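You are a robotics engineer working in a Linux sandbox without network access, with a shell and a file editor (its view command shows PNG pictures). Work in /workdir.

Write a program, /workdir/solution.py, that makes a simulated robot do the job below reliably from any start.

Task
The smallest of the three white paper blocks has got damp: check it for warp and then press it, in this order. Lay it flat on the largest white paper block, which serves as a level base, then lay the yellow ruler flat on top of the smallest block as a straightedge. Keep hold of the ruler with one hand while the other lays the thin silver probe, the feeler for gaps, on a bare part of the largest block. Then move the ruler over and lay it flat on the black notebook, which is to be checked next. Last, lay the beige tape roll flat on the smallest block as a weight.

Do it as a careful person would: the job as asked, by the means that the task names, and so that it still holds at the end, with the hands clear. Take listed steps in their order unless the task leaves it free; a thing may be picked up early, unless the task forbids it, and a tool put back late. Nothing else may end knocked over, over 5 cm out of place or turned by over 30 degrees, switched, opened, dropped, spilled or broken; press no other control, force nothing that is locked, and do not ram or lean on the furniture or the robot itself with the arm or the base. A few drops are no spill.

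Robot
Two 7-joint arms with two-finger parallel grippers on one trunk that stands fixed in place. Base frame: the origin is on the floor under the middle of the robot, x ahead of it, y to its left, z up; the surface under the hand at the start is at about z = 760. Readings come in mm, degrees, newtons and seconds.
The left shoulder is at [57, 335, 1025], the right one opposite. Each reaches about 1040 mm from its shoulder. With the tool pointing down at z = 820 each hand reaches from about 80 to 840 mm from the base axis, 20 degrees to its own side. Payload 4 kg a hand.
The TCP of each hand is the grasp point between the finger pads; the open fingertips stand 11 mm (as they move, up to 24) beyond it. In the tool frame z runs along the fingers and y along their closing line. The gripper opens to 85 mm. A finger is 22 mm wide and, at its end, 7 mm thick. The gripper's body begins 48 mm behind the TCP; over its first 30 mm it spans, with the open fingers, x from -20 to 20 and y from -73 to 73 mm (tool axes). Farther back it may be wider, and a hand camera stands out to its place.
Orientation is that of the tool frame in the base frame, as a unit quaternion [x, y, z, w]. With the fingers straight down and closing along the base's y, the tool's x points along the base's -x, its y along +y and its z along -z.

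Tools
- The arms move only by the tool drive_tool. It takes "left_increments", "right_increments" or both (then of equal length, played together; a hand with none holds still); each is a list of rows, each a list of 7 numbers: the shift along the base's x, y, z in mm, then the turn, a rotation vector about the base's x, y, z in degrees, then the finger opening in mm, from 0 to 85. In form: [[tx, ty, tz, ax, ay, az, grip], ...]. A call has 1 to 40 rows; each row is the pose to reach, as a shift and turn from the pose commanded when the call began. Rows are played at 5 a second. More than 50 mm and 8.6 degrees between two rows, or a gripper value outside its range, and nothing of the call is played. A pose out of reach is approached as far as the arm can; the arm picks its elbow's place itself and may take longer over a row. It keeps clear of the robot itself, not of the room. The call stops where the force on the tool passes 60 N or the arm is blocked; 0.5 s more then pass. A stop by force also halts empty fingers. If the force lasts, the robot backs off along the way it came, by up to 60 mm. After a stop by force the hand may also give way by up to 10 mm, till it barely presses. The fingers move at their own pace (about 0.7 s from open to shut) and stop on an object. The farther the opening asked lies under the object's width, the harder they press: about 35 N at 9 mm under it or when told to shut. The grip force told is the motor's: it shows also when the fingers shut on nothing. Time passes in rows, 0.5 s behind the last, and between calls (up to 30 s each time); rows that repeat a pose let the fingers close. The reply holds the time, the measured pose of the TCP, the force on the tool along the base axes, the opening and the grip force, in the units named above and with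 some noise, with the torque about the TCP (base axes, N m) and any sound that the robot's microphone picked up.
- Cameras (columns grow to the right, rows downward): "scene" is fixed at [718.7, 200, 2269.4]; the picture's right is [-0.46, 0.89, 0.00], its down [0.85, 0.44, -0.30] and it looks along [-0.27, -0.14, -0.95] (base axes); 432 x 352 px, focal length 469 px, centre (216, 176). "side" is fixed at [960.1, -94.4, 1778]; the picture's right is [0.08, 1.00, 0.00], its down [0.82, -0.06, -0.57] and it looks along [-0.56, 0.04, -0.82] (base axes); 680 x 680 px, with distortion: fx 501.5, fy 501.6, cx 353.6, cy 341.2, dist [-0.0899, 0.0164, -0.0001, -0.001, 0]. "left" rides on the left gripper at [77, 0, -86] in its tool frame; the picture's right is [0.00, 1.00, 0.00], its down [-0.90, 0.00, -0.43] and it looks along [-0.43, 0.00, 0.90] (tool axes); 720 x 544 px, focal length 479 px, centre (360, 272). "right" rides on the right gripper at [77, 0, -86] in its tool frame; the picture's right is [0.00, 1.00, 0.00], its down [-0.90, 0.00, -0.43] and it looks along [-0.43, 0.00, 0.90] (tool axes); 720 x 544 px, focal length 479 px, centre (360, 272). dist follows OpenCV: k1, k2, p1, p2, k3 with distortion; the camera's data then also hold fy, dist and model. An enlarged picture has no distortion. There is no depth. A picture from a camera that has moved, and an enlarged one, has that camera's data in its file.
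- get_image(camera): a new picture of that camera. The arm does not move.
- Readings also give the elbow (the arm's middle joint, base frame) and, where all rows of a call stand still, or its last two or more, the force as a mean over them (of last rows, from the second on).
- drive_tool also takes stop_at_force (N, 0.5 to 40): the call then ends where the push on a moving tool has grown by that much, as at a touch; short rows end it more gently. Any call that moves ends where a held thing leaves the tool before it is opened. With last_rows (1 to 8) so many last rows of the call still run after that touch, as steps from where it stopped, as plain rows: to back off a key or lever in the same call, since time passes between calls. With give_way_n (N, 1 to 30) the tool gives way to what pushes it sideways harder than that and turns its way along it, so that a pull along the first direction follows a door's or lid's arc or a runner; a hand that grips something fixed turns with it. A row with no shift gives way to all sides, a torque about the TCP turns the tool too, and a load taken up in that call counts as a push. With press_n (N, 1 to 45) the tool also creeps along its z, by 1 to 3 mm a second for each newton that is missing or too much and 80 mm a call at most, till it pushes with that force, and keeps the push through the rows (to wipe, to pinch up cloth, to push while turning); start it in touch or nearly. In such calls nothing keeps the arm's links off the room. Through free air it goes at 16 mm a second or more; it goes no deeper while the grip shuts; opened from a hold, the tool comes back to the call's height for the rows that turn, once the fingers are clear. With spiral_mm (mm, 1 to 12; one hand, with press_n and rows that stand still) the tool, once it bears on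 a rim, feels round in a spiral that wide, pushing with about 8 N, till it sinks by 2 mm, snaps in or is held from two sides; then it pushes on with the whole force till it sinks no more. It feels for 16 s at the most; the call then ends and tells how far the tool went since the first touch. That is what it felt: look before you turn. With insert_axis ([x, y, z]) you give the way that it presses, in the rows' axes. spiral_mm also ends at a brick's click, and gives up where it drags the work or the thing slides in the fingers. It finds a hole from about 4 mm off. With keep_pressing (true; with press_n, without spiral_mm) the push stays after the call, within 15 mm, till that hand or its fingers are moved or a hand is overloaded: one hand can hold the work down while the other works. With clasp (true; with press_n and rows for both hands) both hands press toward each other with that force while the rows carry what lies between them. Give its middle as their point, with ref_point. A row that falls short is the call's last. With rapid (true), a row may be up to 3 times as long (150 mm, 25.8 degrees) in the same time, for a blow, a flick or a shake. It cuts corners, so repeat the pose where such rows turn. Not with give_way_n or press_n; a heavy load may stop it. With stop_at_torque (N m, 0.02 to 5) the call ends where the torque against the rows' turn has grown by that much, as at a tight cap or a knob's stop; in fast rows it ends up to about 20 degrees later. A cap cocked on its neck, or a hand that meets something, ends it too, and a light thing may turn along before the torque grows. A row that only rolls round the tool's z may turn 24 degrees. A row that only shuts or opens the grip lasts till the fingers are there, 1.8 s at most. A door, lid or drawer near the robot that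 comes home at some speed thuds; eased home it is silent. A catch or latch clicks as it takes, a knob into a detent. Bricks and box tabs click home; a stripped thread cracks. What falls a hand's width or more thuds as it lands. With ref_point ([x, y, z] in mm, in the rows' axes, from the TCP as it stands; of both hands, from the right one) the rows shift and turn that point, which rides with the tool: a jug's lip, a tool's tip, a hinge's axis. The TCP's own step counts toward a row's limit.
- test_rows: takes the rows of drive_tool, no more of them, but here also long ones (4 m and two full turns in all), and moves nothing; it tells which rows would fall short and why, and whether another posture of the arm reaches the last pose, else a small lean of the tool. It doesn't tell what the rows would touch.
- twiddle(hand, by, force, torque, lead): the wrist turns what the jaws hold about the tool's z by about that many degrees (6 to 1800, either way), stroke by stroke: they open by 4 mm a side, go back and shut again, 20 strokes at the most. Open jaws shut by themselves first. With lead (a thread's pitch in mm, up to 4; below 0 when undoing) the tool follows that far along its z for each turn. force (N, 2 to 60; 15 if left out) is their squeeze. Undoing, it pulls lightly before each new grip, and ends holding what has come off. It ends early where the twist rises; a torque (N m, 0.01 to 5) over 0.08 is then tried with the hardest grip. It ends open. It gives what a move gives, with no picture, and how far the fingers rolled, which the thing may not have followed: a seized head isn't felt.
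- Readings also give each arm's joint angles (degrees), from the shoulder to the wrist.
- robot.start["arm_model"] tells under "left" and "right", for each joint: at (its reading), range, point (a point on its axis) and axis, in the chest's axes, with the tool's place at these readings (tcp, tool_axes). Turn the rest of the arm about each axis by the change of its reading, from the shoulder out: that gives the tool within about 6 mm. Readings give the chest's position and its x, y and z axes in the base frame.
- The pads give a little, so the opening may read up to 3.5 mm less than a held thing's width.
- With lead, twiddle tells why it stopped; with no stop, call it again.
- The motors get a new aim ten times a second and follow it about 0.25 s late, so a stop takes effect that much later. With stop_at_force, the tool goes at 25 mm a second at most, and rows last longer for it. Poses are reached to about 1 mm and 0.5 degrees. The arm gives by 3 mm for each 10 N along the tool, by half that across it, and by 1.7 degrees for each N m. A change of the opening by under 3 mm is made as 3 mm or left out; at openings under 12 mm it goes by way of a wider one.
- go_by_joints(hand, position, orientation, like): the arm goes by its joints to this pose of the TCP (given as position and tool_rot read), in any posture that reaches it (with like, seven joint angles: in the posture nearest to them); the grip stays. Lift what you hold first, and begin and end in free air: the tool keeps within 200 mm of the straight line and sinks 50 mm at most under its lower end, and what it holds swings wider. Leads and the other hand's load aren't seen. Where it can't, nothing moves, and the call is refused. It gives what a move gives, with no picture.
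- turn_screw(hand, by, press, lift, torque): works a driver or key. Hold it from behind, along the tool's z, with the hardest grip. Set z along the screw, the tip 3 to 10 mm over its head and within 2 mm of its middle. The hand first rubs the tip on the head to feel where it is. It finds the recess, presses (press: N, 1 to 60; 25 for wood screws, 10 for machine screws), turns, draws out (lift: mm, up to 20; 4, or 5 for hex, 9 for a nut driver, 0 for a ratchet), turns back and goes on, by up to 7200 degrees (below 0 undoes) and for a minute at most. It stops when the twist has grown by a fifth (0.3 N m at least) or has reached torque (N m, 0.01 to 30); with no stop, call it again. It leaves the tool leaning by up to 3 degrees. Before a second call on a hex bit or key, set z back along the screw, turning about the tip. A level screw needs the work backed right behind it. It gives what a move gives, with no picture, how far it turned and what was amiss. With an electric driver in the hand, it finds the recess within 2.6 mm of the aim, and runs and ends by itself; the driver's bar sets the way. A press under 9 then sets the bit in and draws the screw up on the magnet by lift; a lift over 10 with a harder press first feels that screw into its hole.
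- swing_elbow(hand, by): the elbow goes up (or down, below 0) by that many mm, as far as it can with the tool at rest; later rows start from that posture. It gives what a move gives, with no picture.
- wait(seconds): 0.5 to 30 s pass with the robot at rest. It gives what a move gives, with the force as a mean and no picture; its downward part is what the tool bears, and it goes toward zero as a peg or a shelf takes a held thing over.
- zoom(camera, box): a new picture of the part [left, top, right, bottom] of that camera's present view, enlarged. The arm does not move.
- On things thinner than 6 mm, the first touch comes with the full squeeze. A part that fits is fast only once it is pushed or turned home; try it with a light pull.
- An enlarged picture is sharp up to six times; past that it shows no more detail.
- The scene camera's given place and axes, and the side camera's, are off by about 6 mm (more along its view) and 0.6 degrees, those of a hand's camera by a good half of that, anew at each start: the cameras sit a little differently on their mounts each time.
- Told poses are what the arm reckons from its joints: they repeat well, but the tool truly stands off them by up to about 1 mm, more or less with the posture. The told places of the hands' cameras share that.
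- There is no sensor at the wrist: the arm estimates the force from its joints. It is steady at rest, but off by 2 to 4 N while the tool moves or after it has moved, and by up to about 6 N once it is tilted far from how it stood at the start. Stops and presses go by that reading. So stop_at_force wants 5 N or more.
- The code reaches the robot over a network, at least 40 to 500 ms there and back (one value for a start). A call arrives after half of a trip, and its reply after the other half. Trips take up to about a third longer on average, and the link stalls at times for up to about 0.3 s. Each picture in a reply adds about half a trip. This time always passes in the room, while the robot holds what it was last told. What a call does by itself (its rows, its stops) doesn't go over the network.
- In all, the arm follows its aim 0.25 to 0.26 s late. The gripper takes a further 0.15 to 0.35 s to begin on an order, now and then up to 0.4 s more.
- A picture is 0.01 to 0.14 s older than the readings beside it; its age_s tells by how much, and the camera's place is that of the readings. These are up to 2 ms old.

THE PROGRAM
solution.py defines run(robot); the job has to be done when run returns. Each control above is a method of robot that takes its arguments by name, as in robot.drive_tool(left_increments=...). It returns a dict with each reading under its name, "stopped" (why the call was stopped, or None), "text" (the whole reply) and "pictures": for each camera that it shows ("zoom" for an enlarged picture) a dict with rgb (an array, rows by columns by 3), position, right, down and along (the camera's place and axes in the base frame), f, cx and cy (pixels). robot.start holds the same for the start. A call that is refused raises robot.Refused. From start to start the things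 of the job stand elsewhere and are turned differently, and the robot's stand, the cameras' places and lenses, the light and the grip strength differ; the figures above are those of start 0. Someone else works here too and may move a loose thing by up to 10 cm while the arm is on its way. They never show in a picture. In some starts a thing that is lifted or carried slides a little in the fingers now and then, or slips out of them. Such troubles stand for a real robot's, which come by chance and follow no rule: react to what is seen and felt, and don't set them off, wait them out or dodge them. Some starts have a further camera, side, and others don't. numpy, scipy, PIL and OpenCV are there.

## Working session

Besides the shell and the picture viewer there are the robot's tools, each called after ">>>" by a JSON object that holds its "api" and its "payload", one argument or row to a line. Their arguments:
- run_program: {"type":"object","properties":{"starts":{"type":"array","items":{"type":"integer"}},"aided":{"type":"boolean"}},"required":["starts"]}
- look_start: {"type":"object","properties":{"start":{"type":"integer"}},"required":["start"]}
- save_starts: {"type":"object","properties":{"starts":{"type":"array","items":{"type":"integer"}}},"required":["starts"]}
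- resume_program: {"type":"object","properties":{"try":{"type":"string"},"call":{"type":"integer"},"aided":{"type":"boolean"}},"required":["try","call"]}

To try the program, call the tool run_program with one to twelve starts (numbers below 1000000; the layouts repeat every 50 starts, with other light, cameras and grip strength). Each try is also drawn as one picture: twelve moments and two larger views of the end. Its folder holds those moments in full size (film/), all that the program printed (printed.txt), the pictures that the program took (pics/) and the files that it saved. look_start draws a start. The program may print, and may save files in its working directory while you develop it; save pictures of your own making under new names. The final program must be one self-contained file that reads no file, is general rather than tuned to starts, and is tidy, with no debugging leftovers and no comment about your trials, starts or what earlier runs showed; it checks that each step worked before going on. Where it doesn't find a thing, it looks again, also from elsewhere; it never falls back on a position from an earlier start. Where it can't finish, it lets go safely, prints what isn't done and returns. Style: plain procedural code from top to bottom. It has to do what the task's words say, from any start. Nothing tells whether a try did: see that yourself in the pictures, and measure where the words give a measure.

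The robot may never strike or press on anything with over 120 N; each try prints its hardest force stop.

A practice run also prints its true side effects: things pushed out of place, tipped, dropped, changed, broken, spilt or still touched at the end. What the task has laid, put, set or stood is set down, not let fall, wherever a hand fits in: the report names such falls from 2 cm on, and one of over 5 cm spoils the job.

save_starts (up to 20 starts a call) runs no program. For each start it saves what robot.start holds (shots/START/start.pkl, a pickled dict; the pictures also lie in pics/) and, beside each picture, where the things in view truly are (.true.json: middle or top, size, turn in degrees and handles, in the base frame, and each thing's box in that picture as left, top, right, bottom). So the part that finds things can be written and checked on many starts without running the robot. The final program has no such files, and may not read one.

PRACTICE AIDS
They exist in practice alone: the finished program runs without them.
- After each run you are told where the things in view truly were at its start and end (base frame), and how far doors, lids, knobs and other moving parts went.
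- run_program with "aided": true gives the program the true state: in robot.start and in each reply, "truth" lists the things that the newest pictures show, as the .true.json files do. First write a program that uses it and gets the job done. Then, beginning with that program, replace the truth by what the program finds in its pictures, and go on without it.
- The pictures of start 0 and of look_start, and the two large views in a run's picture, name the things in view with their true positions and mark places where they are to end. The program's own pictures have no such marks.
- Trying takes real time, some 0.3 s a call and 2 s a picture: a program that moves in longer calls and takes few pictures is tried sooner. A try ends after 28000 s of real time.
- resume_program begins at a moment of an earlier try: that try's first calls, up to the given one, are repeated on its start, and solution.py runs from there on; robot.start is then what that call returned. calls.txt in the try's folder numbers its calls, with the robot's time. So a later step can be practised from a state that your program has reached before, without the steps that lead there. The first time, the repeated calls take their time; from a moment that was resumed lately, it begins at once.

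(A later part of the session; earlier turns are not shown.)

View /workdir/runs/035_start82/film.png

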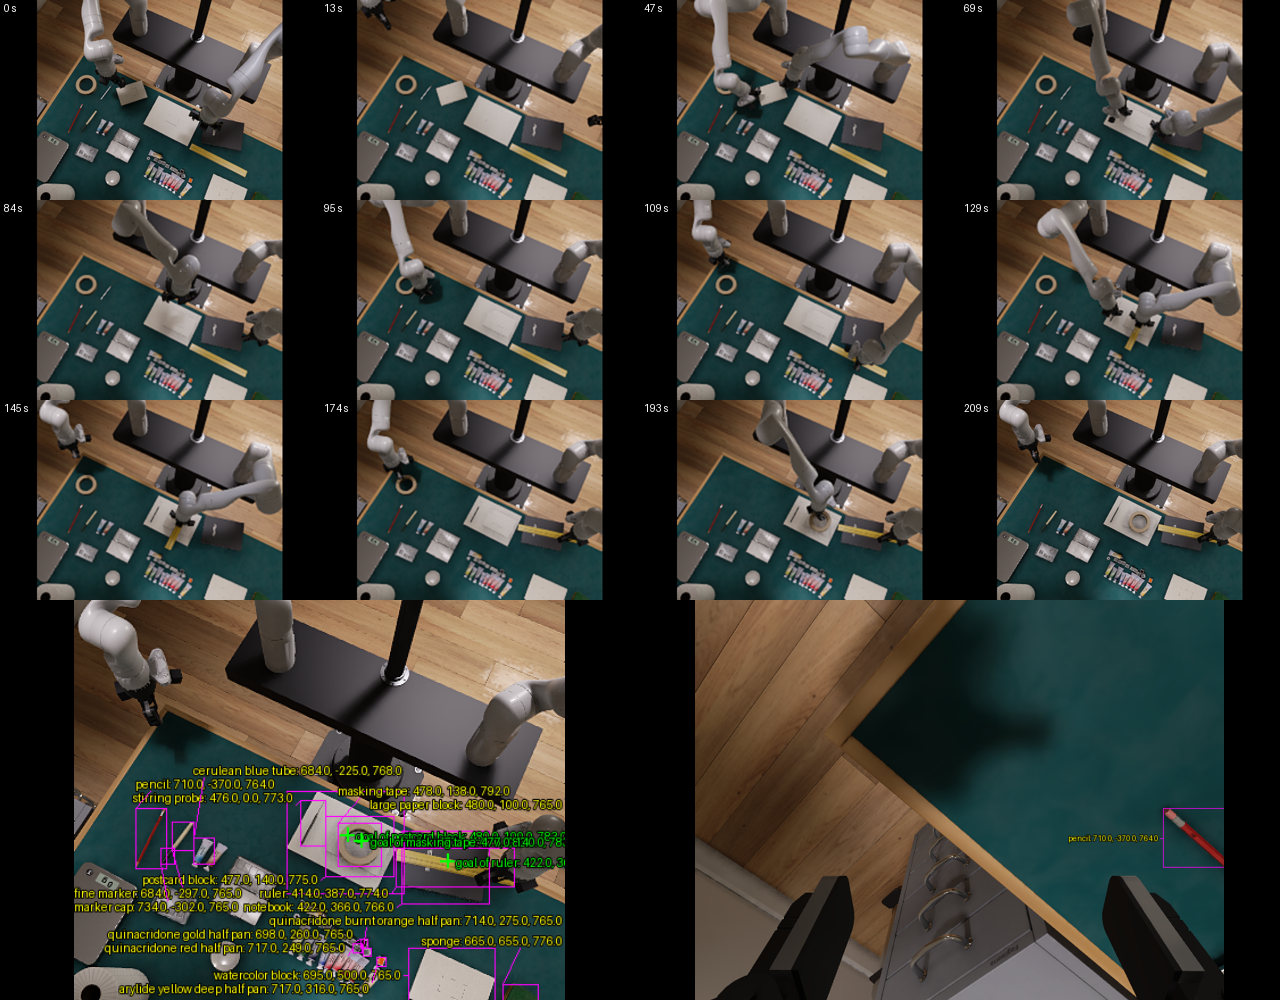

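>>> {"api": "run_program", "payload": {
  "starts": [215,216,217,218,219,220,221,222,223,225,226,227],
  "aided": true
}}

```text
start 215: the program ran to its end; ended at 188 s after 98 calls; force stops 0; side effects: none; picture: runs/036_start215/film.png
truly, at the start (base frame, mm): postcard block middle [402.0, -142.0, 765.0], turned -25.0 degrees; large paper block middle [463.0, 102.0, 765.0], turned 84.0 degrees; ruler middle [510.0, 400.0, 761.0], turned -90.0 degrees; stirring probe middle [510.0, -150.0, 764.0], turned -90.0 degrees; notebook middle [369.0, 395.0, 766.0], turned 173.0 degrees; masking tape middle [497.0, -462.0, 772.0], turned 32.0 degrees; quinacridone gold half pan middle [648.0, 260.0, 765.0], turned 12.0 degrees; arylide yellow deep half pan middle [667.0, 316.0, 765.0], turned 4.0 degrees; quinacridone burnt orange half pan middle [664.0, 275.0, 765.0], turned -56.0 degrees; quinacridone red half pan middle [667.0, 249.0, 765.0], turned -98.0 degrees; naphthol red half pan middle [658.0, 230.0, 765.0], turned -92.0 degrees; alizarin crimson half pan middle [658.0, 209.0, 765.0], turned -91.0 degrees; ultramarine blue half pan middle [657.0, 182.0, 765.0], turned -84.0 degrees; quinacridone burnt orange tube middle [717.0, 272.0, 768.0], turned -97.0 degrees; quinacridone red tube middle [714.0, 250.0, 768.0], turned -97.0 degrees; arylide yellow deep tube middle [724.0, 313.0, 768.0], turned -105.0 degrees
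truly, at the end (base frame, mm): postcard block middle [466.0, 153.0, 775.0], turned -7.0 degrees; large paper block middle [463.0, 102.0, 765.0], turned 84.0 degrees; ruler middle [366.0, 397.0, 774.0], turned -98.0 degrees; stirring probe middle [454.0, 4.0, 773.0], turned -6.0 degrees; notebook middle [369.0, 395.0, 766.0], turned 173.0 degrees; masking tape middle [464.0, 153.0, 792.0], turned 32.0 degrees; watercolor block middle [645.0, 500.0, 765.0], turned -87.0 degrees; pencil middle [660.0, -370.0, 764.0], turned 6.0 degrees; fine marker middle [634.0, -297.0, 765.0], turned -96.0 degrees; sponge middle [615.0, 655.0, 776.0]; arylide yellow deep half pan middle [667.0, 316.0, 765.0], turned 4.0 degrees; quinacridone gold half pan middle [648.0, 260.0, 765.0], turned 12.0 degrees; quinacridone burnt orange half pan middle [664.0, 275.0, 765.0], turned -56.0 degrees; marker cap middle [684.0, -302.0, 765.0], turned -96.0 degrees; cerulean blue tube middle [634.0, -225.0, 768.0], turned -87.0 degrees; round brush middle [743.0, 501.0, 764.0], turned 91.0 degrees
truly, parts that move: palette tin lid turns from 0 (shut) to 182 (open) degrees: 182 at the start, 182 to 182 on the way, 182 at the end; scale tare button slides from 0 (shut) to 2 (open) mm: -0 at the start, -0 to -0 on the way, -0 at the end
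Done.

start 216: the program ran to its end; ended at 177 s after 97 calls; force stops 0; side effects: none; picture: runs/036_start216/film.png
truly, at the start (base frame, mm): postcard block middle [470.0, -150.0, 765.0], turned -90.0 degrees; large paper block middle [480.0, 100.0, 765.0], turned -90.0 degrees; ruler middle [560.0, 400.0, 761.0], turned -90.0 degrees; stirring probe middle [583.0, -188.0, 764.0], turned 124.0 degrees; notebook middle [423.0, 410.0, 766.0], turned -170.0 degrees; masking tape middle [409.0, -331.0, 772.0], turned 57.0 degrees; burnt sienna tube middle [678.0, -188.0, 768.0], turned -94.0 degrees; quinacridone gold half pan middle [698.0, 260.0, 765.0], turned 12.0 degrees; naphthol red half pan middle [708.0, 230.0, 765.0], turned -92.0 degrees; alizarin crimson half pan middle [708.0, 209.0, 765.0], turned -91.0 degrees; cerulean blue tube middle [684.0, -225.0, 768.0], turned -87.0 degrees; quinacridone burnt orange half pan middle [714.0, 275.0, 765.0], turned -55.0 degrees; quinacridone red half pan middle [716.0, 250.0, 765.0], turned -98.0 degrees; ultramarine blue half pan middle [707.0, 182.0, 765.0], turned -84.0 degrees; palette tin middle [680.0, -70.0, 767.0], turned -90.0 degrees; french ultramarine half pan middle [703.0, 158.0, 765.0], turned -84.0 degrees
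truly, at the end (base frame, mm): postcard block middle [479.0, 135.0, 775.0], turned -90.0 degrees; large paper block middle [480.0, 100.0, 765.0], turned -90.0 degrees; ruler middle [419.0, 411.0, 774.0], turned -80.0 degrees; stirring probe middle [478.0, -1.0, 773.0], turned -180.0 degrees; notebook middle [423.0, 410.0, 766.0], turned -170.0 degrees; masking tape middle [478.0, 133.0, 792.0], turned 57.0 degrees; watercolor block middle [695.0, 500.0, 765.0], turned -87.0 degrees; pencil middle [710.0, -370.0, 764.0], turned 6.0 degrees; fine marker middle [684.0, -297.0, 765.0], turned -96.0 degrees; sponge middle [665.0, 655.0, 776.0]; arylide yellow deep half pan middle [717.0, 317.0, 765.0], turned 4.0 degrees; quinacridone gold half pan middle [698.0, 260.0, 765.0], turned 12.0 degrees; quinacridone burnt orange half pan middle [714.0, 275.0, 765.0], turned -55.0 degrees; cerulean blue tube middle [684.0, -225.0, 768.0], turned -87.0 degrees; marker cap middle [734.0, -301.0, 765.0], turned -96.0 degrees; quinacridone red half pan middle [716.0, 250.0, 765.0], turned -98.0 degrees
truly, parts that move: palette tin lid turns from 0 (shut) to 182 (open) degrees: 182 at the start, 182 to 182 on the way, 182 at the end
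Done.

start 217: the program ran to its end; ended at 218 s after 136 calls; force stops 0; side effects: none; picture: runs/036_start217/film.png
truly, at the start (base frame, mm): postcard block middle [470.0, -200.0, 765.0], turned -90.0 degrees; large paper block middle [503.0, 47.0, 765.0], turned -81.0 degrees; ruler middle [560.0, 350.0, 761.0], turned -90.0 degrees; stirring probe middle [560.0, -200.0, 764.0], turned -90.0 degrees; notebook middle [440.0, 370.0, 766.0], turned 0.0 degrees; masking tape middle [475.0, -456.0, 772.0], turned 132.0 degrees; burnt sienna tube middle [678.0, -238.0, 768.0], turned -94.0 degrees; cerulean blue tube middle [684.0, -275.0, 768.0], turned -87.0 degrees; palette tin middle [680.0, -120.0, 767.0], turned -90.0 degrees; burnt sienna tube cap middle [715.0, -240.0, 770.0], turned -94.0 degrees; quinacridone gold half pan middle [698.0, 210.0, 765.0], turned 12.0 degrees; alizarin crimson half pan middle [708.0, 159.0, 765.0], turned -91.0 degrees; naphthol red half pan middle [708.0, 180.0, 765.0], turned -92.0 degrees; ultramarine blue half pan middle [707.0, 132.0, 765.0], turned -84.0 degrees; quinacridone gold tube middle [684.0, 56.0, 766.0], turned 3.0 degrees; fine marker middle [684.0, -347.0, 765.0], turned -96.0 degrees
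truly, at the end (base frame, mm): postcard block middle [493.0, 88.0, 775.0], turned -83.0 degrees; large paper block middle [503.0, 47.0, 765.0], turned -81.0 degrees; ruler middle [442.0, 371.0, 774.0], turned -90.0 degrees; stirring probe middle [518.0, -52.0, 773.0], turned 9.0 degrees; notebook middle [440.0, 370.0, 766.0], turned 0.0 degrees; masking tape middle [493.0, 88.0, 792.0], turned 128.0 degrees; watercolor block middle [695.0, 450.0, 765.0], turned -87.0 degrees; sponge middle [665.0, 605.0, 776.0]; fine marker middle [684.0, -347.0, 765.0], turned -96.0 degrees; pencil middle [710.0, -420.0, 764.0], turned 6.0 degrees; cerulean blue tube middle [684.0, -275.0, 768.0], turned -87.0 degrees; marker cap middle [734.0, -351.0, 765.0], turned -96.0 degrees; burnt sienna tube middle [678.0, -238.0, 768.0], turned -94.0 degrees; cerulean blue tube cap middle [721.0, -273.0, 770.0], turned -87.0 degrees; arylide yellow deep half pan middle [717.0, 267.0, 765.0], turned 4.0 degrees; burnt sienna tube cap middle [715.0, -240.0, 770.0], turned -94.0 degrees
truly, parts that move: palette tin lid turns from 0 (shut) to 182 (open) degrees: 182 at the start, 182 to 182 on the way, 182 at the end
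The ruler is not in the left hand.
The ruler is not in the left hand.
Done.

start 218: the program ran to its end; ended at 235 s after 113 calls; force stops 0; side effects: none; picture: runs/036_start218/film.png
truly, at the start (base frame, mm): postcard block middle [355.0, -304.0, 765.0], turned 93.0 degrees; large paper block middle [403.0, 50.0, 765.0], turned 81.0 degrees; ruler middle [528.0, 550.0, 761.0], turned -92.0 degrees; stirring probe middle [487.0, -276.0, 764.0], turned 117.0 degrees; notebook middle [397.0, 521.0, 766.0], turned 178.0 degrees; masking tape middle [397.0, -509.0, 772.0], turned 128.0 degrees; burnt sienna tube middle [628.0, -238.0, 768.0], turned -94.0 degrees; cerulean blue tube middle [634.0, -275.0, 768.0], turned -87.0 degrees; burnt sienna tube cap middle [665.0, -240.0, 770.0], turned -94.0 degrees; palette tin middle [630.0, -120.0, 767.0], turned -90.0 degrees; quinacridone gold half pan middle [648.0, 210.0, 765.0], turned 12.0 degrees; cerulean blue tube cap middle [671.0, -273.0, 770.0], turned -87.0 degrees; fine marker middle [634.0, -347.0, 765.0], turned -96.0 degrees; quinacridone burnt orange half pan middle [664.0, 225.0, 765.0], turned -56.0 degrees; arylide yellow deep half pan middle [667.0, 266.0, 765.0], turned 4.0 degrees; naphthol red half pan middle [658.0, 180.0, 765.0], turned -92.0 degrees
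truly, at the end (base frame, mm): postcard block middle [408.0, 87.0, 775.0], turned 83.0 degrees; large paper block middle [403.0, 50.0, 765.0], turned 81.0 degrees; ruler middle [396.0, 520.0, 774.0], turned -92.0 degrees; stirring probe middle [386.0, -48.0, 773.0], turned 171.0 degrees; notebook middle [397.0, 521.0, 766.0], turned 178.0 degrees; masking tape middle [408.0, 86.0, 792.0], turned 129.0 degrees; watercolor block middle [645.0, 450.0, 765.0], turned -87.0 degrees; sponge middle [615.0, 605.0, 776.0]; fine marker middle [634.0, -347.0, 765.0], turned -96.0 degrees; pencil middle [660.0, -420.0, 764.0], turned 6.0 degrees; cerulean blue tube middle [634.0, -275.0, 768.0], turned -87.0 degrees; marker cap middle [684.0, -352.0, 765.0], turned -96.0 degrees; burnt sienna tube middle [628.0, -238.0, 768.0], turned -94.0 degrees; cerulean blue tube cap middle [671.0, -273.0, 770.0], turned -87.0 degrees; arylide yellow deep half pan middle [667.0, 266.0, 765.0], turned 4.0 degrees; round brush middle [743.0, 451.0, 764.0], turned 91.0 degrees
truly, parts that move: palette tin lid turns from 0 (shut) to 182 (open) degrees: 182 at the start, 182 to 182 on the way, 182 at the end
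Done.

start 219: the program ran to its end; ended at 191 s after 110 calls; force stops 0; side effects: none; picture: runs/036_start219/film.png
truly, at the start (base frame, mm): postcard block middle [420.0, -234.0, 765.0], turned -14.0 degrees; large paper block middle [471.0, -28.0, 765.0], turned -178.0 degrees; ruler middle [478.0, 155.0, 761.0], turned 3.0 degrees; stirring probe middle [575.0, -278.0, 764.0], turned 110.0 degrees; notebook middle [472.0, 455.0, 766.0], turned 88.0 degrees; masking tape middle [442.0, -584.0, 772.0], turned -30.0 degrees; quinacridone gold half pan middle [698.0, 160.0, 765.0], turned 12.0 degrees; naphthol red half pan middle [708.0, 130.0, 765.0], turned -92.0 degrees; quinacridone burnt orange half pan middle [714.0, 175.0, 765.0], turned -56.0 degrees; alizarin crimson half pan middle [708.0, 109.0, 765.0], turned -91.0 degrees; quinacridone red half pan middle [717.0, 149.0, 765.0], turned -98.0 degrees; ultramarine blue half pan middle [707.0, 82.0, 765.0], turned -84.0 degrees; arylide yellow deep half pan middle [717.0, 216.0, 765.0], turned 4.0 degrees; french ultramarine half pan middle [703.0, 58.0, 765.0], turned -84.0 degrees; quinacridone gold tube middle [684.0, 6.0, 766.0], turned 3.0 degrees; sap green half pan middle [705.0, 38.0, 765.0], turned -92.0 degrees
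truly, at the end (base frame, mm): postcard block middle [511.0, -24.0, 775.0], turned 3.0 degrees; large paper block middle [471.0, -28.0, 765.0], turned -178.0 degrees; ruler middle [449.0, 459.0, 774.0], turned -2.0 degrees; stirring probe middle [372.0, -29.0, 773.0], turned 92.0 degrees; notebook middle [472.0, 455.0, 766.0], turned 88.0 degrees; masking tape middle [510.0, -25.0, 792.0], turned -29.0 degrees; sponge middle [665.0, 555.0, 776.0]; fine marker middle [684.0, -397.0, 765.0], turned -96.0 degrees; watercolor block middle [695.0, 400.0, 765.0], turned -87.0 degrees; pencil middle [710.0, -470.0, 764.0], turned 6.0 degrees; cerulean blue tube middle [684.0, -325.0, 768.0], turned -87.0 degrees; burnt sienna tube middle [678.0, -288.0, 768.0], turned -94.0 degrees; marker cap middle [734.0, -402.0, 765.0], turned -96.0 degrees; cerulean blue tube cap middle [721.0, -323.0, 770.0], turned -87.0 degrees; burnt sienna tube cap middle [715.0, -290.0, 770.0], turned -94.0 degrees; round brush middle [793.0, 401.0, 764.0], turned 91.0 degrees
truly, parts that move: palette tin lid turns from 0 (shut) to 182 (open) degrees: 182 at the start, 182 to 182 on the way, 182 at the end
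A hand met something beside the small block.
Done.

start 220: the program ran to its end; ended at 207 s after 120 calls; force stops 0; side effects: none; picture: runs/036_start220/film.png
truly, at the start (base frame, mm): postcard block middle [364.0, -185.0, 765.0], turned -73.0 degrees; large paper block middle [430.0, 50.0, 765.0], turned -90.0 degrees; ruler middle [510.0, 350.0, 761.0], turned -90.0 degrees; stirring probe middle [344.0, -384.0, 764.0], turned 92.0 degrees; notebook middle [384.0, 281.0, 766.0], turned -87.0 degrees; masking tape middle [456.0, -439.0, 772.0], turned -128.0 degrees; quinacridone gold half pan middle [648.0, 210.0, 765.0], turned 12.0 degrees; alizarin crimson half pan middle [658.0, 159.0, 765.0], turned -91.0 degrees; naphthol red half pan middle [658.0, 180.0, 765.0], turned -92.0 degrees; burnt sienna tube middle [628.0, -238.0, 768.0], turned -94.0 degrees; ultramarine blue half pan middle [657.0, 132.0, 765.0], turned -84.0 degrees; french ultramarine half pan middle [653.0, 108.0, 765.0], turned -84.0 degrees; quinacridone gold tube middle [634.0, 56.0, 766.0], turned 3.0 degrees; quinacridone red half pan middle [667.0, 199.0, 765.0], turned -98.0 degrees; cerulean blue tube middle [634.0, -275.0, 768.0], turned -87.0 degrees; sap green half pan middle [655.0, 88.0, 765.0], turned -92.0 degrees
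truly, at the end (base frame, mm): postcard block middle [427.0, 86.0, 775.0], turned -90.0 degrees; large paper block middle [430.0, 50.0, 765.0], turned -90.0 degrees; ruler middle [386.0, 277.0, 774.0], turned -177.0 degrees; stirring probe middle [429.0, -51.0, 773.0], turned -180.0 degrees; notebook middle [384.0, 281.0, 766.0], turned -87.0 degrees; masking tape middle [427.0, 85.0, 792.0], turned -135.0 degrees; watercolor block middle [645.0, 450.0, 765.0], turned -87.0 degrees; sponge middle [615.0, 605.0, 776.0]; fine marker middle [634.0, -347.0, 765.0], turned -96.0 degrees; pencil middle [660.0, -420.0, 764.0], turned 6.0 degrees; cerulean blue tube middle [634.0, -275.0, 768.0], turned -87.0 degrees; marker cap middle [684.0, -352.0, 765.0], turned -96.0 degrees; burnt sienna tube middle [628.0, -238.0, 768.0], turned -94.0 degrees; cerulean blue tube cap middle [671.0, -273.0, 770.0], turned -87.0 degrees; arylide yellow deep half pan middle [667.0, 266.0, 765.0], turned 4.0 degrees; round brush middle [743.0, 451.0, 764.0], turned 91.0 degrees
truly, parts that move: scale tare button slides from 0 (shut) to 2 (open) mm: -0 at the start, -0 to -0 on the way, -0 at the end; palette tin lid turns from 0 (shut) to 182 (open) degrees: 182 at the start, 182 to 182 on the way, 182 at the end
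The tape is not in the right hand.
Done.

start 221: the program ran to its end; ended at 200 s after 96 calls; force stops 0; side effects: none; picture: runs/036_start221/film.png
truly, at the start (base frame, mm): postcard block middle [437.0, -184.0, 765.0], turned 100.0 degrees; large paper block middle [480.0, 50.0, 765.0], turned -90.0 degrees; ruler middle [560.0, 350.0, 761.0], turned -90.0 degrees; stirring probe middle [554.0, -258.0, 764.0], turned -102.0 degrees; notebook middle [441.0, 348.0, 766.0], turned 165.0 degrees; masking tape middle [412.0, -378.0, 772.0], turned 140.0 degrees; quinacridone gold half pan middle [698.0, 210.0, 765.0], turned 12.0 degrees; quinacridone gold tube middle [684.0, 56.0, 766.0], turned 3.0 degrees; alizarin crimson half pan middle [708.0, 159.0, 765.0], turned -91.0 degrees; ultramarine blue half pan middle [707.0, 132.0, 765.0], turned -84.0 degrees; naphthol red half pan middle [708.0, 180.0, 765.0], turned -92.0 degrees; french ultramarine half pan middle [703.0, 108.0, 765.0], turned -84.0 degrees; sap green half pan middle [705.0, 88.0, 765.0], turned -92.0 degrees; quinacridone red half pan middle [717.0, 199.0, 765.0], turned -98.0 degrees; quinacridone burnt orange half pan middle [714.0, 225.0, 765.0], turned -56.0 degrees; leaf green half pan middle [705.0, 65.0, 765.0], turned -88.0 degrees
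truly, at the end (base frame, mm): postcard block middle [477.0, 89.0, 775.0], turned 90.0 degrees; large paper block middle [480.0, 50.0, 765.0], turned -90.0 degrees; ruler middle [438.0, 349.0, 774.0], turned -105.0 degrees; stirring probe middle [480.0, -49.0, 773.0], turned 0.0 degrees; notebook middle [441.0, 348.0, 766.0], turned 165.0 degrees; masking tape middle [478.0, 88.0, 792.0], turned 139.0 degrees; watercolor block middle [695.0, 450.0, 765.0], turned -87.0 degrees; sponge middle [665.0, 605.0, 776.0]; fine marker middle [684.0, -347.0, 765.0], turned -96.0 degrees; pencil middle [710.0, -420.0, 764.0], turned 6.0 degrees; cerulean blue tube middle [684.0, -275.0, 768.0], turned -87.0 degrees; marker cap middle [734.0, -352.0, 765.0], turned -96.0 degrees; burnt sienna tube middle [678.0, -238.0, 768.0], turned -94.0 degrees; cerulean blue tube cap middle [721.0, -273.0, 770.0], turned -87.0 degrees; arylide yellow deep half pan middle [717.0, 266.0, 765.0], turned 4.0 degrees; burnt sienna tube cap middle [715.0, -240.0, 770.0], turned -94.0 degrees
truly, parts that move: palette tin lid turns from 0 (shut) to 182 (open) degrees: 182 at the start, 182 to 182 on the way, 182 at the end
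Done.

start 222: the program ran to its end; ended at 183 s after 99 calls; force stops 0; side effects: none; picture: runs/036_start222/film.png
truly, at the start (base frame, mm): postcard block middle [482.0, -247.0, 765.0], turned 95.0 degrees; large paper block middle [530.0, 50.0, 765.0], turned -90.0 degrees; ruler middle [610.0, 350.0, 761.0], turned -90.0 degrees; stirring probe middle [659.0, -134.0, 764.0], turned 77.0 degrees; notebook middle [541.0, 613.0, 766.0], turned -88.0 degrees; masking tape middle [484.0, -458.0, 772.0], turned -138.0 degrees; burnt sienna tube middle [728.0, -238.0, 768.0], turned -94.0 degrees; cerulean blue tube middle [734.0, -275.0, 768.0], turned -87.0 degrees; palette tin middle [730.0, -120.0, 767.0], turned -90.0 degrees; quinacridone gold half pan middle [748.0, 210.0, 765.0], turned 12.0 degrees; burnt sienna tube cap middle [765.0, -240.0, 770.0], turned -94.0 degrees; fine marker middle [734.0, -347.0, 765.0], turned -96.0 degrees; arylide yellow deep half pan middle [767.0, 266.0, 765.0], turned 4.0 degrees; quinacridone burnt orange half pan middle [764.0, 225.0, 765.0], turned -56.0 degrees; cerulean blue tube cap middle [771.0, -273.0, 770.0], turned -87.0 degrees; naphthol red half pan middle [758.0, 180.0, 765.0], turned -92.0 degrees
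truly, at the end (base frame, mm): postcard block middle [528.0, 88.0, 775.0], turned 90.0 degrees; large paper block middle [530.0, 50.0, 765.0], turned -90.0 degrees; ruler middle [520.0, 608.0, 774.0], turned -157.0 degrees; stirring probe middle [526.0, -48.0, 773.0], turned 180.0 degrees; notebook middle [541.0, 613.0, 766.0], turned -88.0 degrees; masking tape middle [528.0, 88.0, 792.0], turned -138.0 degrees; sponge middle [715.0, 605.0, 776.0]; watercolor block middle [745.0, 450.0, 765.0], turned -87.0 degrees; fine marker middle [734.0, -347.0, 765.0], turned -96.0 degrees; pencil middle [760.0, -420.0, 764.0], turned 6.0 degrees; cerulean blue tube middle [734.0, -275.0, 768.0], turned -87.0 degrees; burnt sienna tube middle [728.0, -238.0, 768.0], turned -94.0 degrees; marker cap middle [784.0, -352.0, 765.0], turned -96.0 degrees; cerulean blue tube cap middle [771.0, -273.0, 770.0], turned -87.0 degrees; arylide yellow deep half pan middle [767.0, 266.0, 765.0], turned 4.0 degrees; burnt sienna tube cap middle [765.0, -240.0, 770.0], turned -94.0 degrees
truly, parts that move: palette tin lid turns from 0 (shut) to 182 (open) degrees: 182 at the start, 182 to 182 on the way, 182 at the end
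Done.

start 223: the program ran to its end; ended at 168 s after 98 calls; force stops 0; side effects: none; picture: runs/036_start223/film.png
truly, at the start (base frame, mm): postcard block middle [504.0, -194.0, 765.0], turned 66.0 degrees; large paper block middle [530.0, 50.0, 765.0], turned -90.0 degrees; ruler middle [610.0, 350.0, 761.0], turned -90.0 degrees; stirring probe middle [626.0, -178.0, 764.0], turned -67.0 degrees; notebook middle [483.0, 327.0, 766.0], turned 2.0 degrees; masking tape middle [495.0, -415.0, 772.0], turned -68.0 degrees; burnt sienna tube middle [728.0, -238.0, 768.0], turned -94.0 degrees; palette tin middle [730.0, -120.0, 767.0], turned -90.0 degrees; cerulean blue tube middle [734.0, -275.0, 768.0], turned -87.0 degrees; burnt sienna tube cap middle [765.0, -240.0, 770.0], turned -94.0 degrees; fine marker middle [734.0, -347.0, 765.0], turned -96.0 degrees; quinacridone gold half pan middle [748.0, 210.0, 765.0], turned 12.0 degrees; cerulean blue tube cap middle [771.0, -273.0, 770.0], turned -87.0 degrees; quinacridone burnt orange half pan middle [764.0, 225.0, 765.0], turned -55.0 degrees; naphthol red half pan middle [758.0, 180.0, 765.0], turned -92.0 degrees; arylide yellow deep half pan middle [767.0, 267.0, 765.0], turned 4.0 degrees
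truly, at the end (base frame, mm): postcard block middle [528.0, 91.0, 775.0], turned 89.0 degrees; large paper block middle [530.0, 50.0, 765.0], turned -90.0 degrees; ruler middle [485.0, 341.0, 774.0], turned -89.0 degrees; stirring probe middle [530.0, -50.0, 773.0], turned 0.0 degrees; notebook middle [483.0, 327.0, 766.0], turned 1.0 degrees; masking tape middle [528.0, 90.0, 792.0], turned -67.0 degrees; sponge middle [715.0, 605.0, 776.0]; watercolor block middle [745.0, 450.0, 765.0], turned -87.0 degrees; fine marker middle [734.0, -347.0, 765.0], turned -96.0 degrees; pencil middle [760.0, -420.0, 764.0], turned 6.0 degrees; cerulean blue tube middle [734.0, -275.0, 768.0], turned -87.0 degrees; burnt sienna tube middle [728.0, -238.0, 768.0], turned -94.0 degrees; marker cap middle [784.0, -351.0, 765.0], turned -96.0 degrees; cerulean blue tube cap middle [771.0, -273.0, 770.0], turned -87.0 degrees; arylide yellow deep half pan middle [767.0, 267.0, 765.0], turned 4.0 degrees; burnt sienna tube cap middle [765.0, -240.0, 770.0], turned -94.0 degrees
truly, parts that move: palette tin lid turns from 0 (shut) to 182 (open) degrees: 182 at the start, 182 to 182 on the way, 182 at the end
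Done.

start 225: the program ran to its end; ended at 184 s after 103 calls; force stops 0; side effects: none; picture: runs/036_start225/film.png
truly, at the start (base frame, mm): postcard block middle [475.0, -264.0, 765.0], turned 74.0 degrees; large paper block middle [511.0, 73.0, 765.0], turned -166.0 degrees; ruler middle [623.0, 364.0, 761.0], turned -86.0 degrees; stirring probe middle [571.0, -315.0, 764.0], turned 83.0 degrees; notebook middle [467.0, 371.0, 766.0], turned 2.0 degrees; masking tape middle [471.0, -436.0, 772.0], turned -94.0 degrees; quinacridone gold tube middle [734.0, 106.0, 766.0], turned 3.0 degrees; french ultramarine half pan middle [753.0, 158.0, 765.0], turned -84.0 degrees; ultramarine blue half pan middle [757.0, 182.0, 765.0], turned -84.0 degrees; alizarin crimson half pan middle [758.0, 209.0, 765.0], turned -91.0 degrees; sap green half pan middle [755.0, 138.0, 765.0], turned -92.0 degrees; quinacridone gold half pan middle [748.0, 260.0, 765.0], turned 12.0 degrees; naphthol red half pan middle [758.0, 230.0, 765.0], turned -92.0 degrees; leaf green half pan middle [755.0, 115.0, 765.0], turned -88.0 degrees; quinacridone red half pan middle [767.0, 249.0, 765.0], turned -98.0 degrees; quinacridone burnt orange half pan middle [764.0, 275.0, 765.0], turned -56.0 degrees
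truly, at the end (base frame, mm): postcard block middle [558.0, 87.0, 775.0], turned 104.0 degrees; large paper block middle [511.0, 73.0, 765.0], turned -166.0 degrees; ruler middle [471.0, 372.0, 774.0], turned -88.0 degrees; stirring probe middle [414.0, 49.0, 773.0], turned 105.0 degrees; notebook middle [467.0, 371.0, 766.0], turned 2.0 degrees; masking tape middle [557.0, 85.0, 792.0], turned -93.0 degrees; watercolor block middle [745.0, 500.0, 765.0], turned -87.0 degrees; pencil middle [760.0, -370.0, 764.0], turned 6.0 degrees; sponge middle [715.0, 655.0, 776.0]; fine marker middle [734.0, -297.0, 765.0], turned -96.0 degrees; arylide yellow deep half pan middle [767.0, 316.0, 765.0], turned 4.0 degrees; quinacridone gold half pan middle [748.0, 260.0, 765.0], turned 12.0 degrees; quinacridone burnt orange half pan middle [764.0, 275.0, 765.0], turned -56.0 degrees; cerulean blue tube middle [734.0, -225.0, 768.0], turned -87.0 degrees; marker cap middle [784.0, -302.0, 765.0], turned -96.0 degrees; quinacridone red half pan middle [767.0, 249.0, 765.0], turned -98.0 degrees
truly, parts that move: palette tin lid turns from 0 (shut) to 182 (open) degrees: 182 at the start, 182 to 182 on the way, 182 at the end; scale tare button slides from 0 (shut) to 2 (open) mm: -0 at the start, -0 to -0 on the way, -0 at the end
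Done.

start 226: the program ran to its end; ended at 188 s after 105 calls; force stops 0; side effects: none; picture: runs/036_start226/film.png
truly, at the start (base frame, mm): postcard block middle [520.0, -200.0, 765.0], turned -90.0 degrees; large paper block middle [496.0, 39.0, 765.0], turned 98.0 degrees; ruler middle [610.0, 350.0, 761.0], turned -90.0 degrees; stirring probe middle [635.0, -234.0, 764.0], turned 115.0 degrees; notebook middle [503.0, 371.0, 766.0], turned -6.0 degrees; masking tape middle [520.0, -423.0, 772.0], turned -49.0 degrees; burnt sienna tube middle [728.0, -238.0, 768.0], turned -94.0 degrees; cerulean blue tube middle [734.0, -275.0, 768.0], turned -87.0 degrees; palette tin middle [730.0, -120.0, 767.0], turned -90.0 degrees; quinacridone gold half pan middle [748.0, 210.0, 765.0], turned 12.0 degrees; fine marker middle [734.0, -347.0, 765.0], turned -96.0 degrees; burnt sienna tube cap middle [765.0, -240.0, 770.0], turned -94.0 degrees; naphthol red half pan middle [758.0, 180.0, 765.0], turned -92.0 degrees; quinacridone burnt orange half pan middle [764.0, 225.0, 765.0], turned -56.0 degrees; alizarin crimson half pan middle [758.0, 159.0, 765.0], turned -91.0 degrees; quinacridone red half pan middle [767.0, 199.0, 765.0], turned -98.0 degrees
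truly, at the end (base frame, mm): postcard block middle [490.0, 80.0, 775.0], turned -81.0 degrees; large paper block middle [496.0, 39.0, 765.0], turned 98.0 degrees; ruler middle [507.0, 371.0, 774.0], turned -96.0 degrees; stirring probe middle [505.0, -60.0, 773.0], turned -173.0 degrees; notebook middle [503.0, 371.0, 766.0], turned -6.0 degrees; masking tape middle [489.0, 81.0, 792.0], turned -49.0 degrees; sponge middle [715.0, 605.0, 776.0]; watercolor block middle [745.0, 450.0, 765.0], turned -87.0 degrees; fine marker middle [734.0, -347.0, 765.0], turned -96.0 degrees; pencil middle [760.0, -420.0, 764.0], turned 6.0 degrees; cerulean blue tube middle [734.0, -275.0, 768.0], turned -87.0 degrees; burnt sienna tube middle [728.0, -238.0, 768.0], turned -94.0 degrees; marker cap middle [784.0, -352.0, 765.0], turned -96.0 degrees; arylide yellow deep half pan middle [767.0, 266.0, 765.0], turned 4.0 degrees; cerulean blue tube cap middle [771.0, -273.0, 770.0], turned -87.0 degrees; burnt sienna tube cap middle [765.0, -240.0, 770.0], turned -94.0 degrees
truly, parts that move: palette tin lid turns from 0 (shut) to 182 (open) degrees: 182 at the start, 182 to 182 on the way, 182 at the end; scale tare button slides from 0 (shut) to 2 (open) mm: -0 at the start, -0 to -0 on the way, -0 at the end
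Done.

start 227: the program ran to its end; ended at 192 s after 98 calls; force stops 0; side effects: none; picture: runs/036_start227/film.png
truly, at the start (base frame, mm): postcard block middle [488.0, -186.0, 765.0], turned 5.0 degrees; large paper block middle [474.0, 29.0, 765.0], turned 155.0 degrees; ruler middle [460.0, 229.0, 761.0], turned 1.0 degrees; stirring probe middle [576.0, -349.0, 764.0], turned -86.0 degrees; notebook middle [459.0, 447.0, 766.0], turned -52.0 degrees; masking tape middle [467.0, -382.0, 772.0], turned -143.0 degrees; quinacridone gold half pan middle [698.0, 210.0, 765.0], turned 12.0 degrees; quinacridone burnt orange half pan middle [714.0, 225.0, 765.0], turned -56.0 degrees; arylide yellow deep half pan middle [717.0, 266.0, 765.0], turned 4.0 degrees; naphthol red half pan middle [708.0, 180.0, 765.0], turned -92.0 degrees; quinacridone red half pan middle [717.0, 199.0, 765.0], turned -98.0 degrees; alizarin crimson half pan middle [708.0, 159.0, 765.0], turned -91.0 degrees; ultramarine blue half pan middle [707.0, 132.0, 765.0], turned -84.0 degrees; french ultramarine half pan middle [703.0, 108.0, 765.0], turned -84.0 degrees; sap green half pan middle [705.0, 88.0, 765.0], turned -92.0 degrees; quinacridone burnt orange tube middle [767.0, 222.0, 768.0], turned -97.0 degrees
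truly, at the end (base frame, mm): postcard block middle [437.0, 46.0, 775.0], turned -24.0 degrees; large paper block middle [474.0, 29.0, 765.0], turned 155.0 degrees; ruler middle [461.0, 445.0, 774.0], turned 38.0 degrees; stirring probe middle [565.0, -13.0, 773.0], turned -115.0 degrees; notebook middle [459.0, 447.0, 766.0], turned -52.0 degrees; masking tape middle [437.0, 46.0, 792.0], turned -143.0 degrees; watercolor block middle [695.0, 450.0, 765.0], turned -87.0 degrees; sponge middle [665.0, 605.0, 776.0]; fine marker middle [684.0, -347.0, 765.0], turned -96.0 degrees; pencil middle [710.0, -420.0, 764.0], turned 6.0 degrees; cerulean blue tube middle [684.0, -275.0, 768.0], turned -87.0 degrees; marker cap middle [734.0, -352.0, 765.0], turned -96.0 degrees; burnt sienna tube middle [678.0, -238.0, 768.0], turned -94.0 degrees; cerulean blue tube cap middle [721.0, -273.0, 770.0], turned -87.0 degrees; arylide yellow deep half pan middle [717.0, 266.0, 765.0], turned 4.0 degrees; burnt sienna tube cap middle [715.0, -240.0, 770.0], turned -94.0 degrees
truly, parts that move: palette tin lid turns from 0 (shut) to 182 (open) degrees: 182 at the start, 182 to 182 on the way, 182 at the end
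Done.
```

```bash
cd /workdir && grep -n -m1 -A44 "grip small block" runs/036_start219/log.txt | cut -c1-230; echo; grep -n -B14 -A6 "met something" runs/035_start224/log.txt | cut -c1-200
```

```text
22:   grip small block mid [-0.  0.] turn 90.0 open None free 36.0
23-try_clasp
24-    13 t39.2 try_clasp |l [435.6, -166.7, 848.6] y-14 F[0.0, -1.3, 0.5] g0.0 j123 |r [400.4, -300.9, 849.7] y-14 F[0.5, 0.1, 2.0] g0.0 j129 
25-    view 8 left still_there small block
26-    view 9 right still_there small block
27-   confirm small block True [420.4, -234.2, 165.6, 760.0] ERR [0.4, -0.2, -0.4, 0.0] cpu 0.1 seen 0.86 agree 1.00 worst 1.00 pin 1 at [420.0, -234.0, 166.0, 760.0]
28-    16 t40.8 try_clasp |l [437.7, -166.7, 813.1] y-15 F[1.2, -0.9, 1.2] g0.0 j123 |r [403.5, -301.8, 813.3] y-14 F[0.0, 0.3, 2.1] g0.0 j126 
29-        >> postcard block [446.0, -300.0, 765.0] -16.0 tilt 0
30-    17 t43.2 try_clasp |l [437.4, -166.6, 791.1] y-15 F[0.8, 0.4, -0.5] g0.0 j122 |r [402.2, -301.3, 793.9] y-14 F[-0.7, -0.5, 3.4] g0.0 j124 stopped in row 9 (right hand): touch
31-        >> postcard block [447.0, -303.0, 765.0] -16.0 tilt 0
32-    18 t44.3 try_clasp |l [437.5, -166.8, 790.9] y-15 F[0.8, -0.4, 0.4] g0.0 j122 |r [402.3, -301.2, 794.0] y-14 F[-0.3, 0.6, 3.0] g0.0 j124 stopped in row 2 (right hand): touch
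33-    19 t45.4 try_clasp |l [438.1, -166.2, 790.8] y-15 F[1.0, -1.1, -0.3] g0.0 j123 |r [403.0, -301.3, 793.7] y-14 F[-0.2, 0.0, 2.5] g0.0 j124 stopped in row 3 (right hand): touch
34-PRINT A hand met something beside the small block.
35-  -> try_clasp False
36-    20 t46.6 lay_small_block |l [437.7, -166.7, 819.4] y-14 F[1.7, -0.6, -0.1] g0.0 j123 |r [402.8, -301.7, 819.3] y-14 F[0.9, 2.2, 0.9] g0.0 j126 
37-    21 t47.5 lay_small_block |l [437.8, -166.0, 847.6] y-15 F[0.6, -0.9, 0.1] g0.0 j124 |r [403.2, -301.1, 848.3] y-15 F[0.7, 0.0, 0.5] g0.0 j129 
38-    22 t51.1 park |l [440.3, 460.8, 980.1] y45 F[0.2, -0.4, -0.7] g0.0 j136 
39-find right small block
40-    23 t53.1 find |r [368.2, -239.6, 1104.0] y5 F[0.2, 0.9, 1.6] g85.2 j144 
41-    view 10 right find small block
42-   recognise small block True [445.2, -302.6, 163.3, 760.0] ERR [-1.8, 0.4, -0.7, 0.0] cpu 0.3 seen 1.00 agree 1.00 worst 0.99 pin 1 at [445.0, -303.0, 163.0, 760.0]
43-   grip small block mid [-0.  0.] turn 90.0 open None free 71.0
44-try_clasp
45-    25 t57.4 try_clasp |l [465.5, -235.8, 849.8] y-17 F[1.8, -0.8, 0.4] g0.0 j130 |r [425.0, -369.5, 849.4] y-17 F[-0.1, 0.3, 2.5] g0.0 j137 
46-    view 11 left still_there small block
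47-    view 12 right still_there small block
48-   confirm small block True [447.1, -302.4, 163.3, 760.0] ERR [0.1, 0.6, -0.7, 0.0] cpu 0.1 seen 0.89 agree 1.00 worst 1.00 pin 1 at [447.0, -302.0, 163.0, 760.0]
49-    28 t59.0 try_clasp |l [467.7, -235.6, 812.9] y-17 F[0.7, -0.5, 1.2] g0.0 j130 |r [427.1, -368.8, 812.9] y-17 F[-0.4, 0.9, 1.6] g0.0 j134 
50-    29 t61.4 try_clasp |l [467.0, -235.8, 786.6] y-16 F[0.5, -1.5, 1.7] g0.0 j129 |r [427.5, -369.3, 787.1] y-17 F[0.1, 0.7, 1.3] g0.0 j132 
51-    view 13 left still_there small block
52-    view 14 right still_there small block
53-   confirm small block True [446.4, -303.1, 162.2, 760.0] ERR [-0.6, -0.1, -1.8, 0.0] cpu 0.1 seen 0.33 agree 1.00 worst 0.99 pin 1 at [446.0, -303.0, 162.0, 760.0]
54-    32 t65.4 clasp_move |l [469.4, -243.5, 786.8] y-16 F[2.8, 22.3, 7.2] g0.0 j130 |r [431.6, -360.3, 788.0] y-17 F[-5.7, -21.1, 4.6] g0.0 j128 
55-        >> postcard block [451.0, -302.0, 765.0] -18.0 tilt 0
56-    33 t68.0 clasp_move |l [470.3, -243.3, 813.0] y-16 F[6.8, 21.4, -2.5] g0.0 j130 |r [430.8, -359.5, 818.2] y-18 F[-5.7, -21.7, 1.3] g0.0 j131 
57-        >> postcard block [451.0, -302.0, 793.0] -19.0 tilt 2
58-  -> try_clasp True
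59-    34 t74.8 clasp_move |l [516.1, 32.8, 814.2] y4 F[0.5, 21.2, -1.2] g0.0 j121 |r [521.4, -89.6, 816.1] y2 F[1.8, -23.0, -0.3] g0.0 j124 
60-        >> postcard block [519.0, -29.0, 793.0] 2.0 tilt 1
61-    35 t76.0 clasp_move |l [510.6, 37.3, 814.2] y4 F[-1.1, 22.8, -0.5] g0.0 j120 |r [515.6, -84.8, 816.0] y2 F[1.6, -22.8, 1.6] g0.0 j123 
62-        >> postcard block [513.0, -24.0, 793.0] 2.0 tilt 0
63-    view 15 left still_there large block
64-    view 16 right still_there large block
65-   confirm large block True [470.4, -27.5, 2.0, 760.0] ERR [-0.6, 0.5, 0.0, 0.0] cpu 0.1 seen 0.22 agree 1.00 worst 1.00 pin 0 at [470.0, -27.0, 2.0, 760.0]
66-    38 t78.6 clasp_move |l [510.5, 37.5, 796.9] y4 F[-1.4, 22.8, 0.1] g0.0 j120 |r [516.0, -85.0, 798.4] y3 F[1.9, -22.7, 1.0] g0.0 j123 

85-  -> slide_free True
86-find left ruler
87-    50 t107.6 find |l [531.9, 339.6, 1104.3] y12 F[-1.0, 0.9, 0.9] g85.3 j147 
88-    view 18 left find ruler
89-   recognise ruler True [582.7, 350.5, 90.2, 760.0] ERR [-1.3, -0.5, 0.2, 0.4] cpu 0.7 seen 1.00 agree 1.00 worst 0.99 pin 1 at [583.0, 351.0, 90.0, 760.0]
90-   grip ruler mid [0. 0.] turn 0.0 open 46.0 free 11.0
91-try_pinch left ruler
92-    52 t111.7 try_pinch |l [582.8, 351.2, 846.0] y90 F[-0.7, 0.9, 0.3] g46.3 j71 
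93-    view 19 left still_there ruler
94-   confirm ruler True [582.8, 351.7, 90.2, 760.0] ERR [-1.2, 0.7, 0.2, 0.4] cpu 0.0 seen 0.76 agree 1.00 worst 1.00 pin 1 at [583.0, 352.0, 90.0, 760.0]
95-    54 t113.1 try_pinch |l [583.2, 351.3, 816.4] y90 F[-1.0, 0.5, 1.3] g46.3 j70 
96-        >> ruler [599.0, 390.0, 761.0] -90.0 tilt 0
97-    55 t116.7 touch_down |l [583.3, 350.7, 783.9] y90 F[-1.0, 0.5, 2.3] g46.3 j68 stopped in row 14 (left hand): touch
98-    56 t118.1 touch_down |l [583.9, 350.7, 783.9] y90 F[-0.7, 0.7, 3.7] g46.3 j69 stopped in row 3 (left hand): touch
99:PRINT The fingers met something beside the ruler.
100-  -> try_pinch False
101-    57 t119.8 pick_up |l [582.8, 351.3, 845.5] y90 F[-0.6, 1.1, -0.5] g46.3 j71 
102-find left ruler
103-    58 t123.0 find |l [531.6, 340.7, 1104.0] y11 F[-0.4, -0.3, 0.1] g85.3 j148 
104-    view 20 left find ruler
105-   recognise ruler True [598.1, 390.0, 90.2, 760.0] ERR [-0.9, -0.0, 0.2, 0.4] cpu 0.7 seen 1.00 agree 1.00 worst 0.99 pin 1 at [598.0, 390.0, 90.0, 760.0]
```

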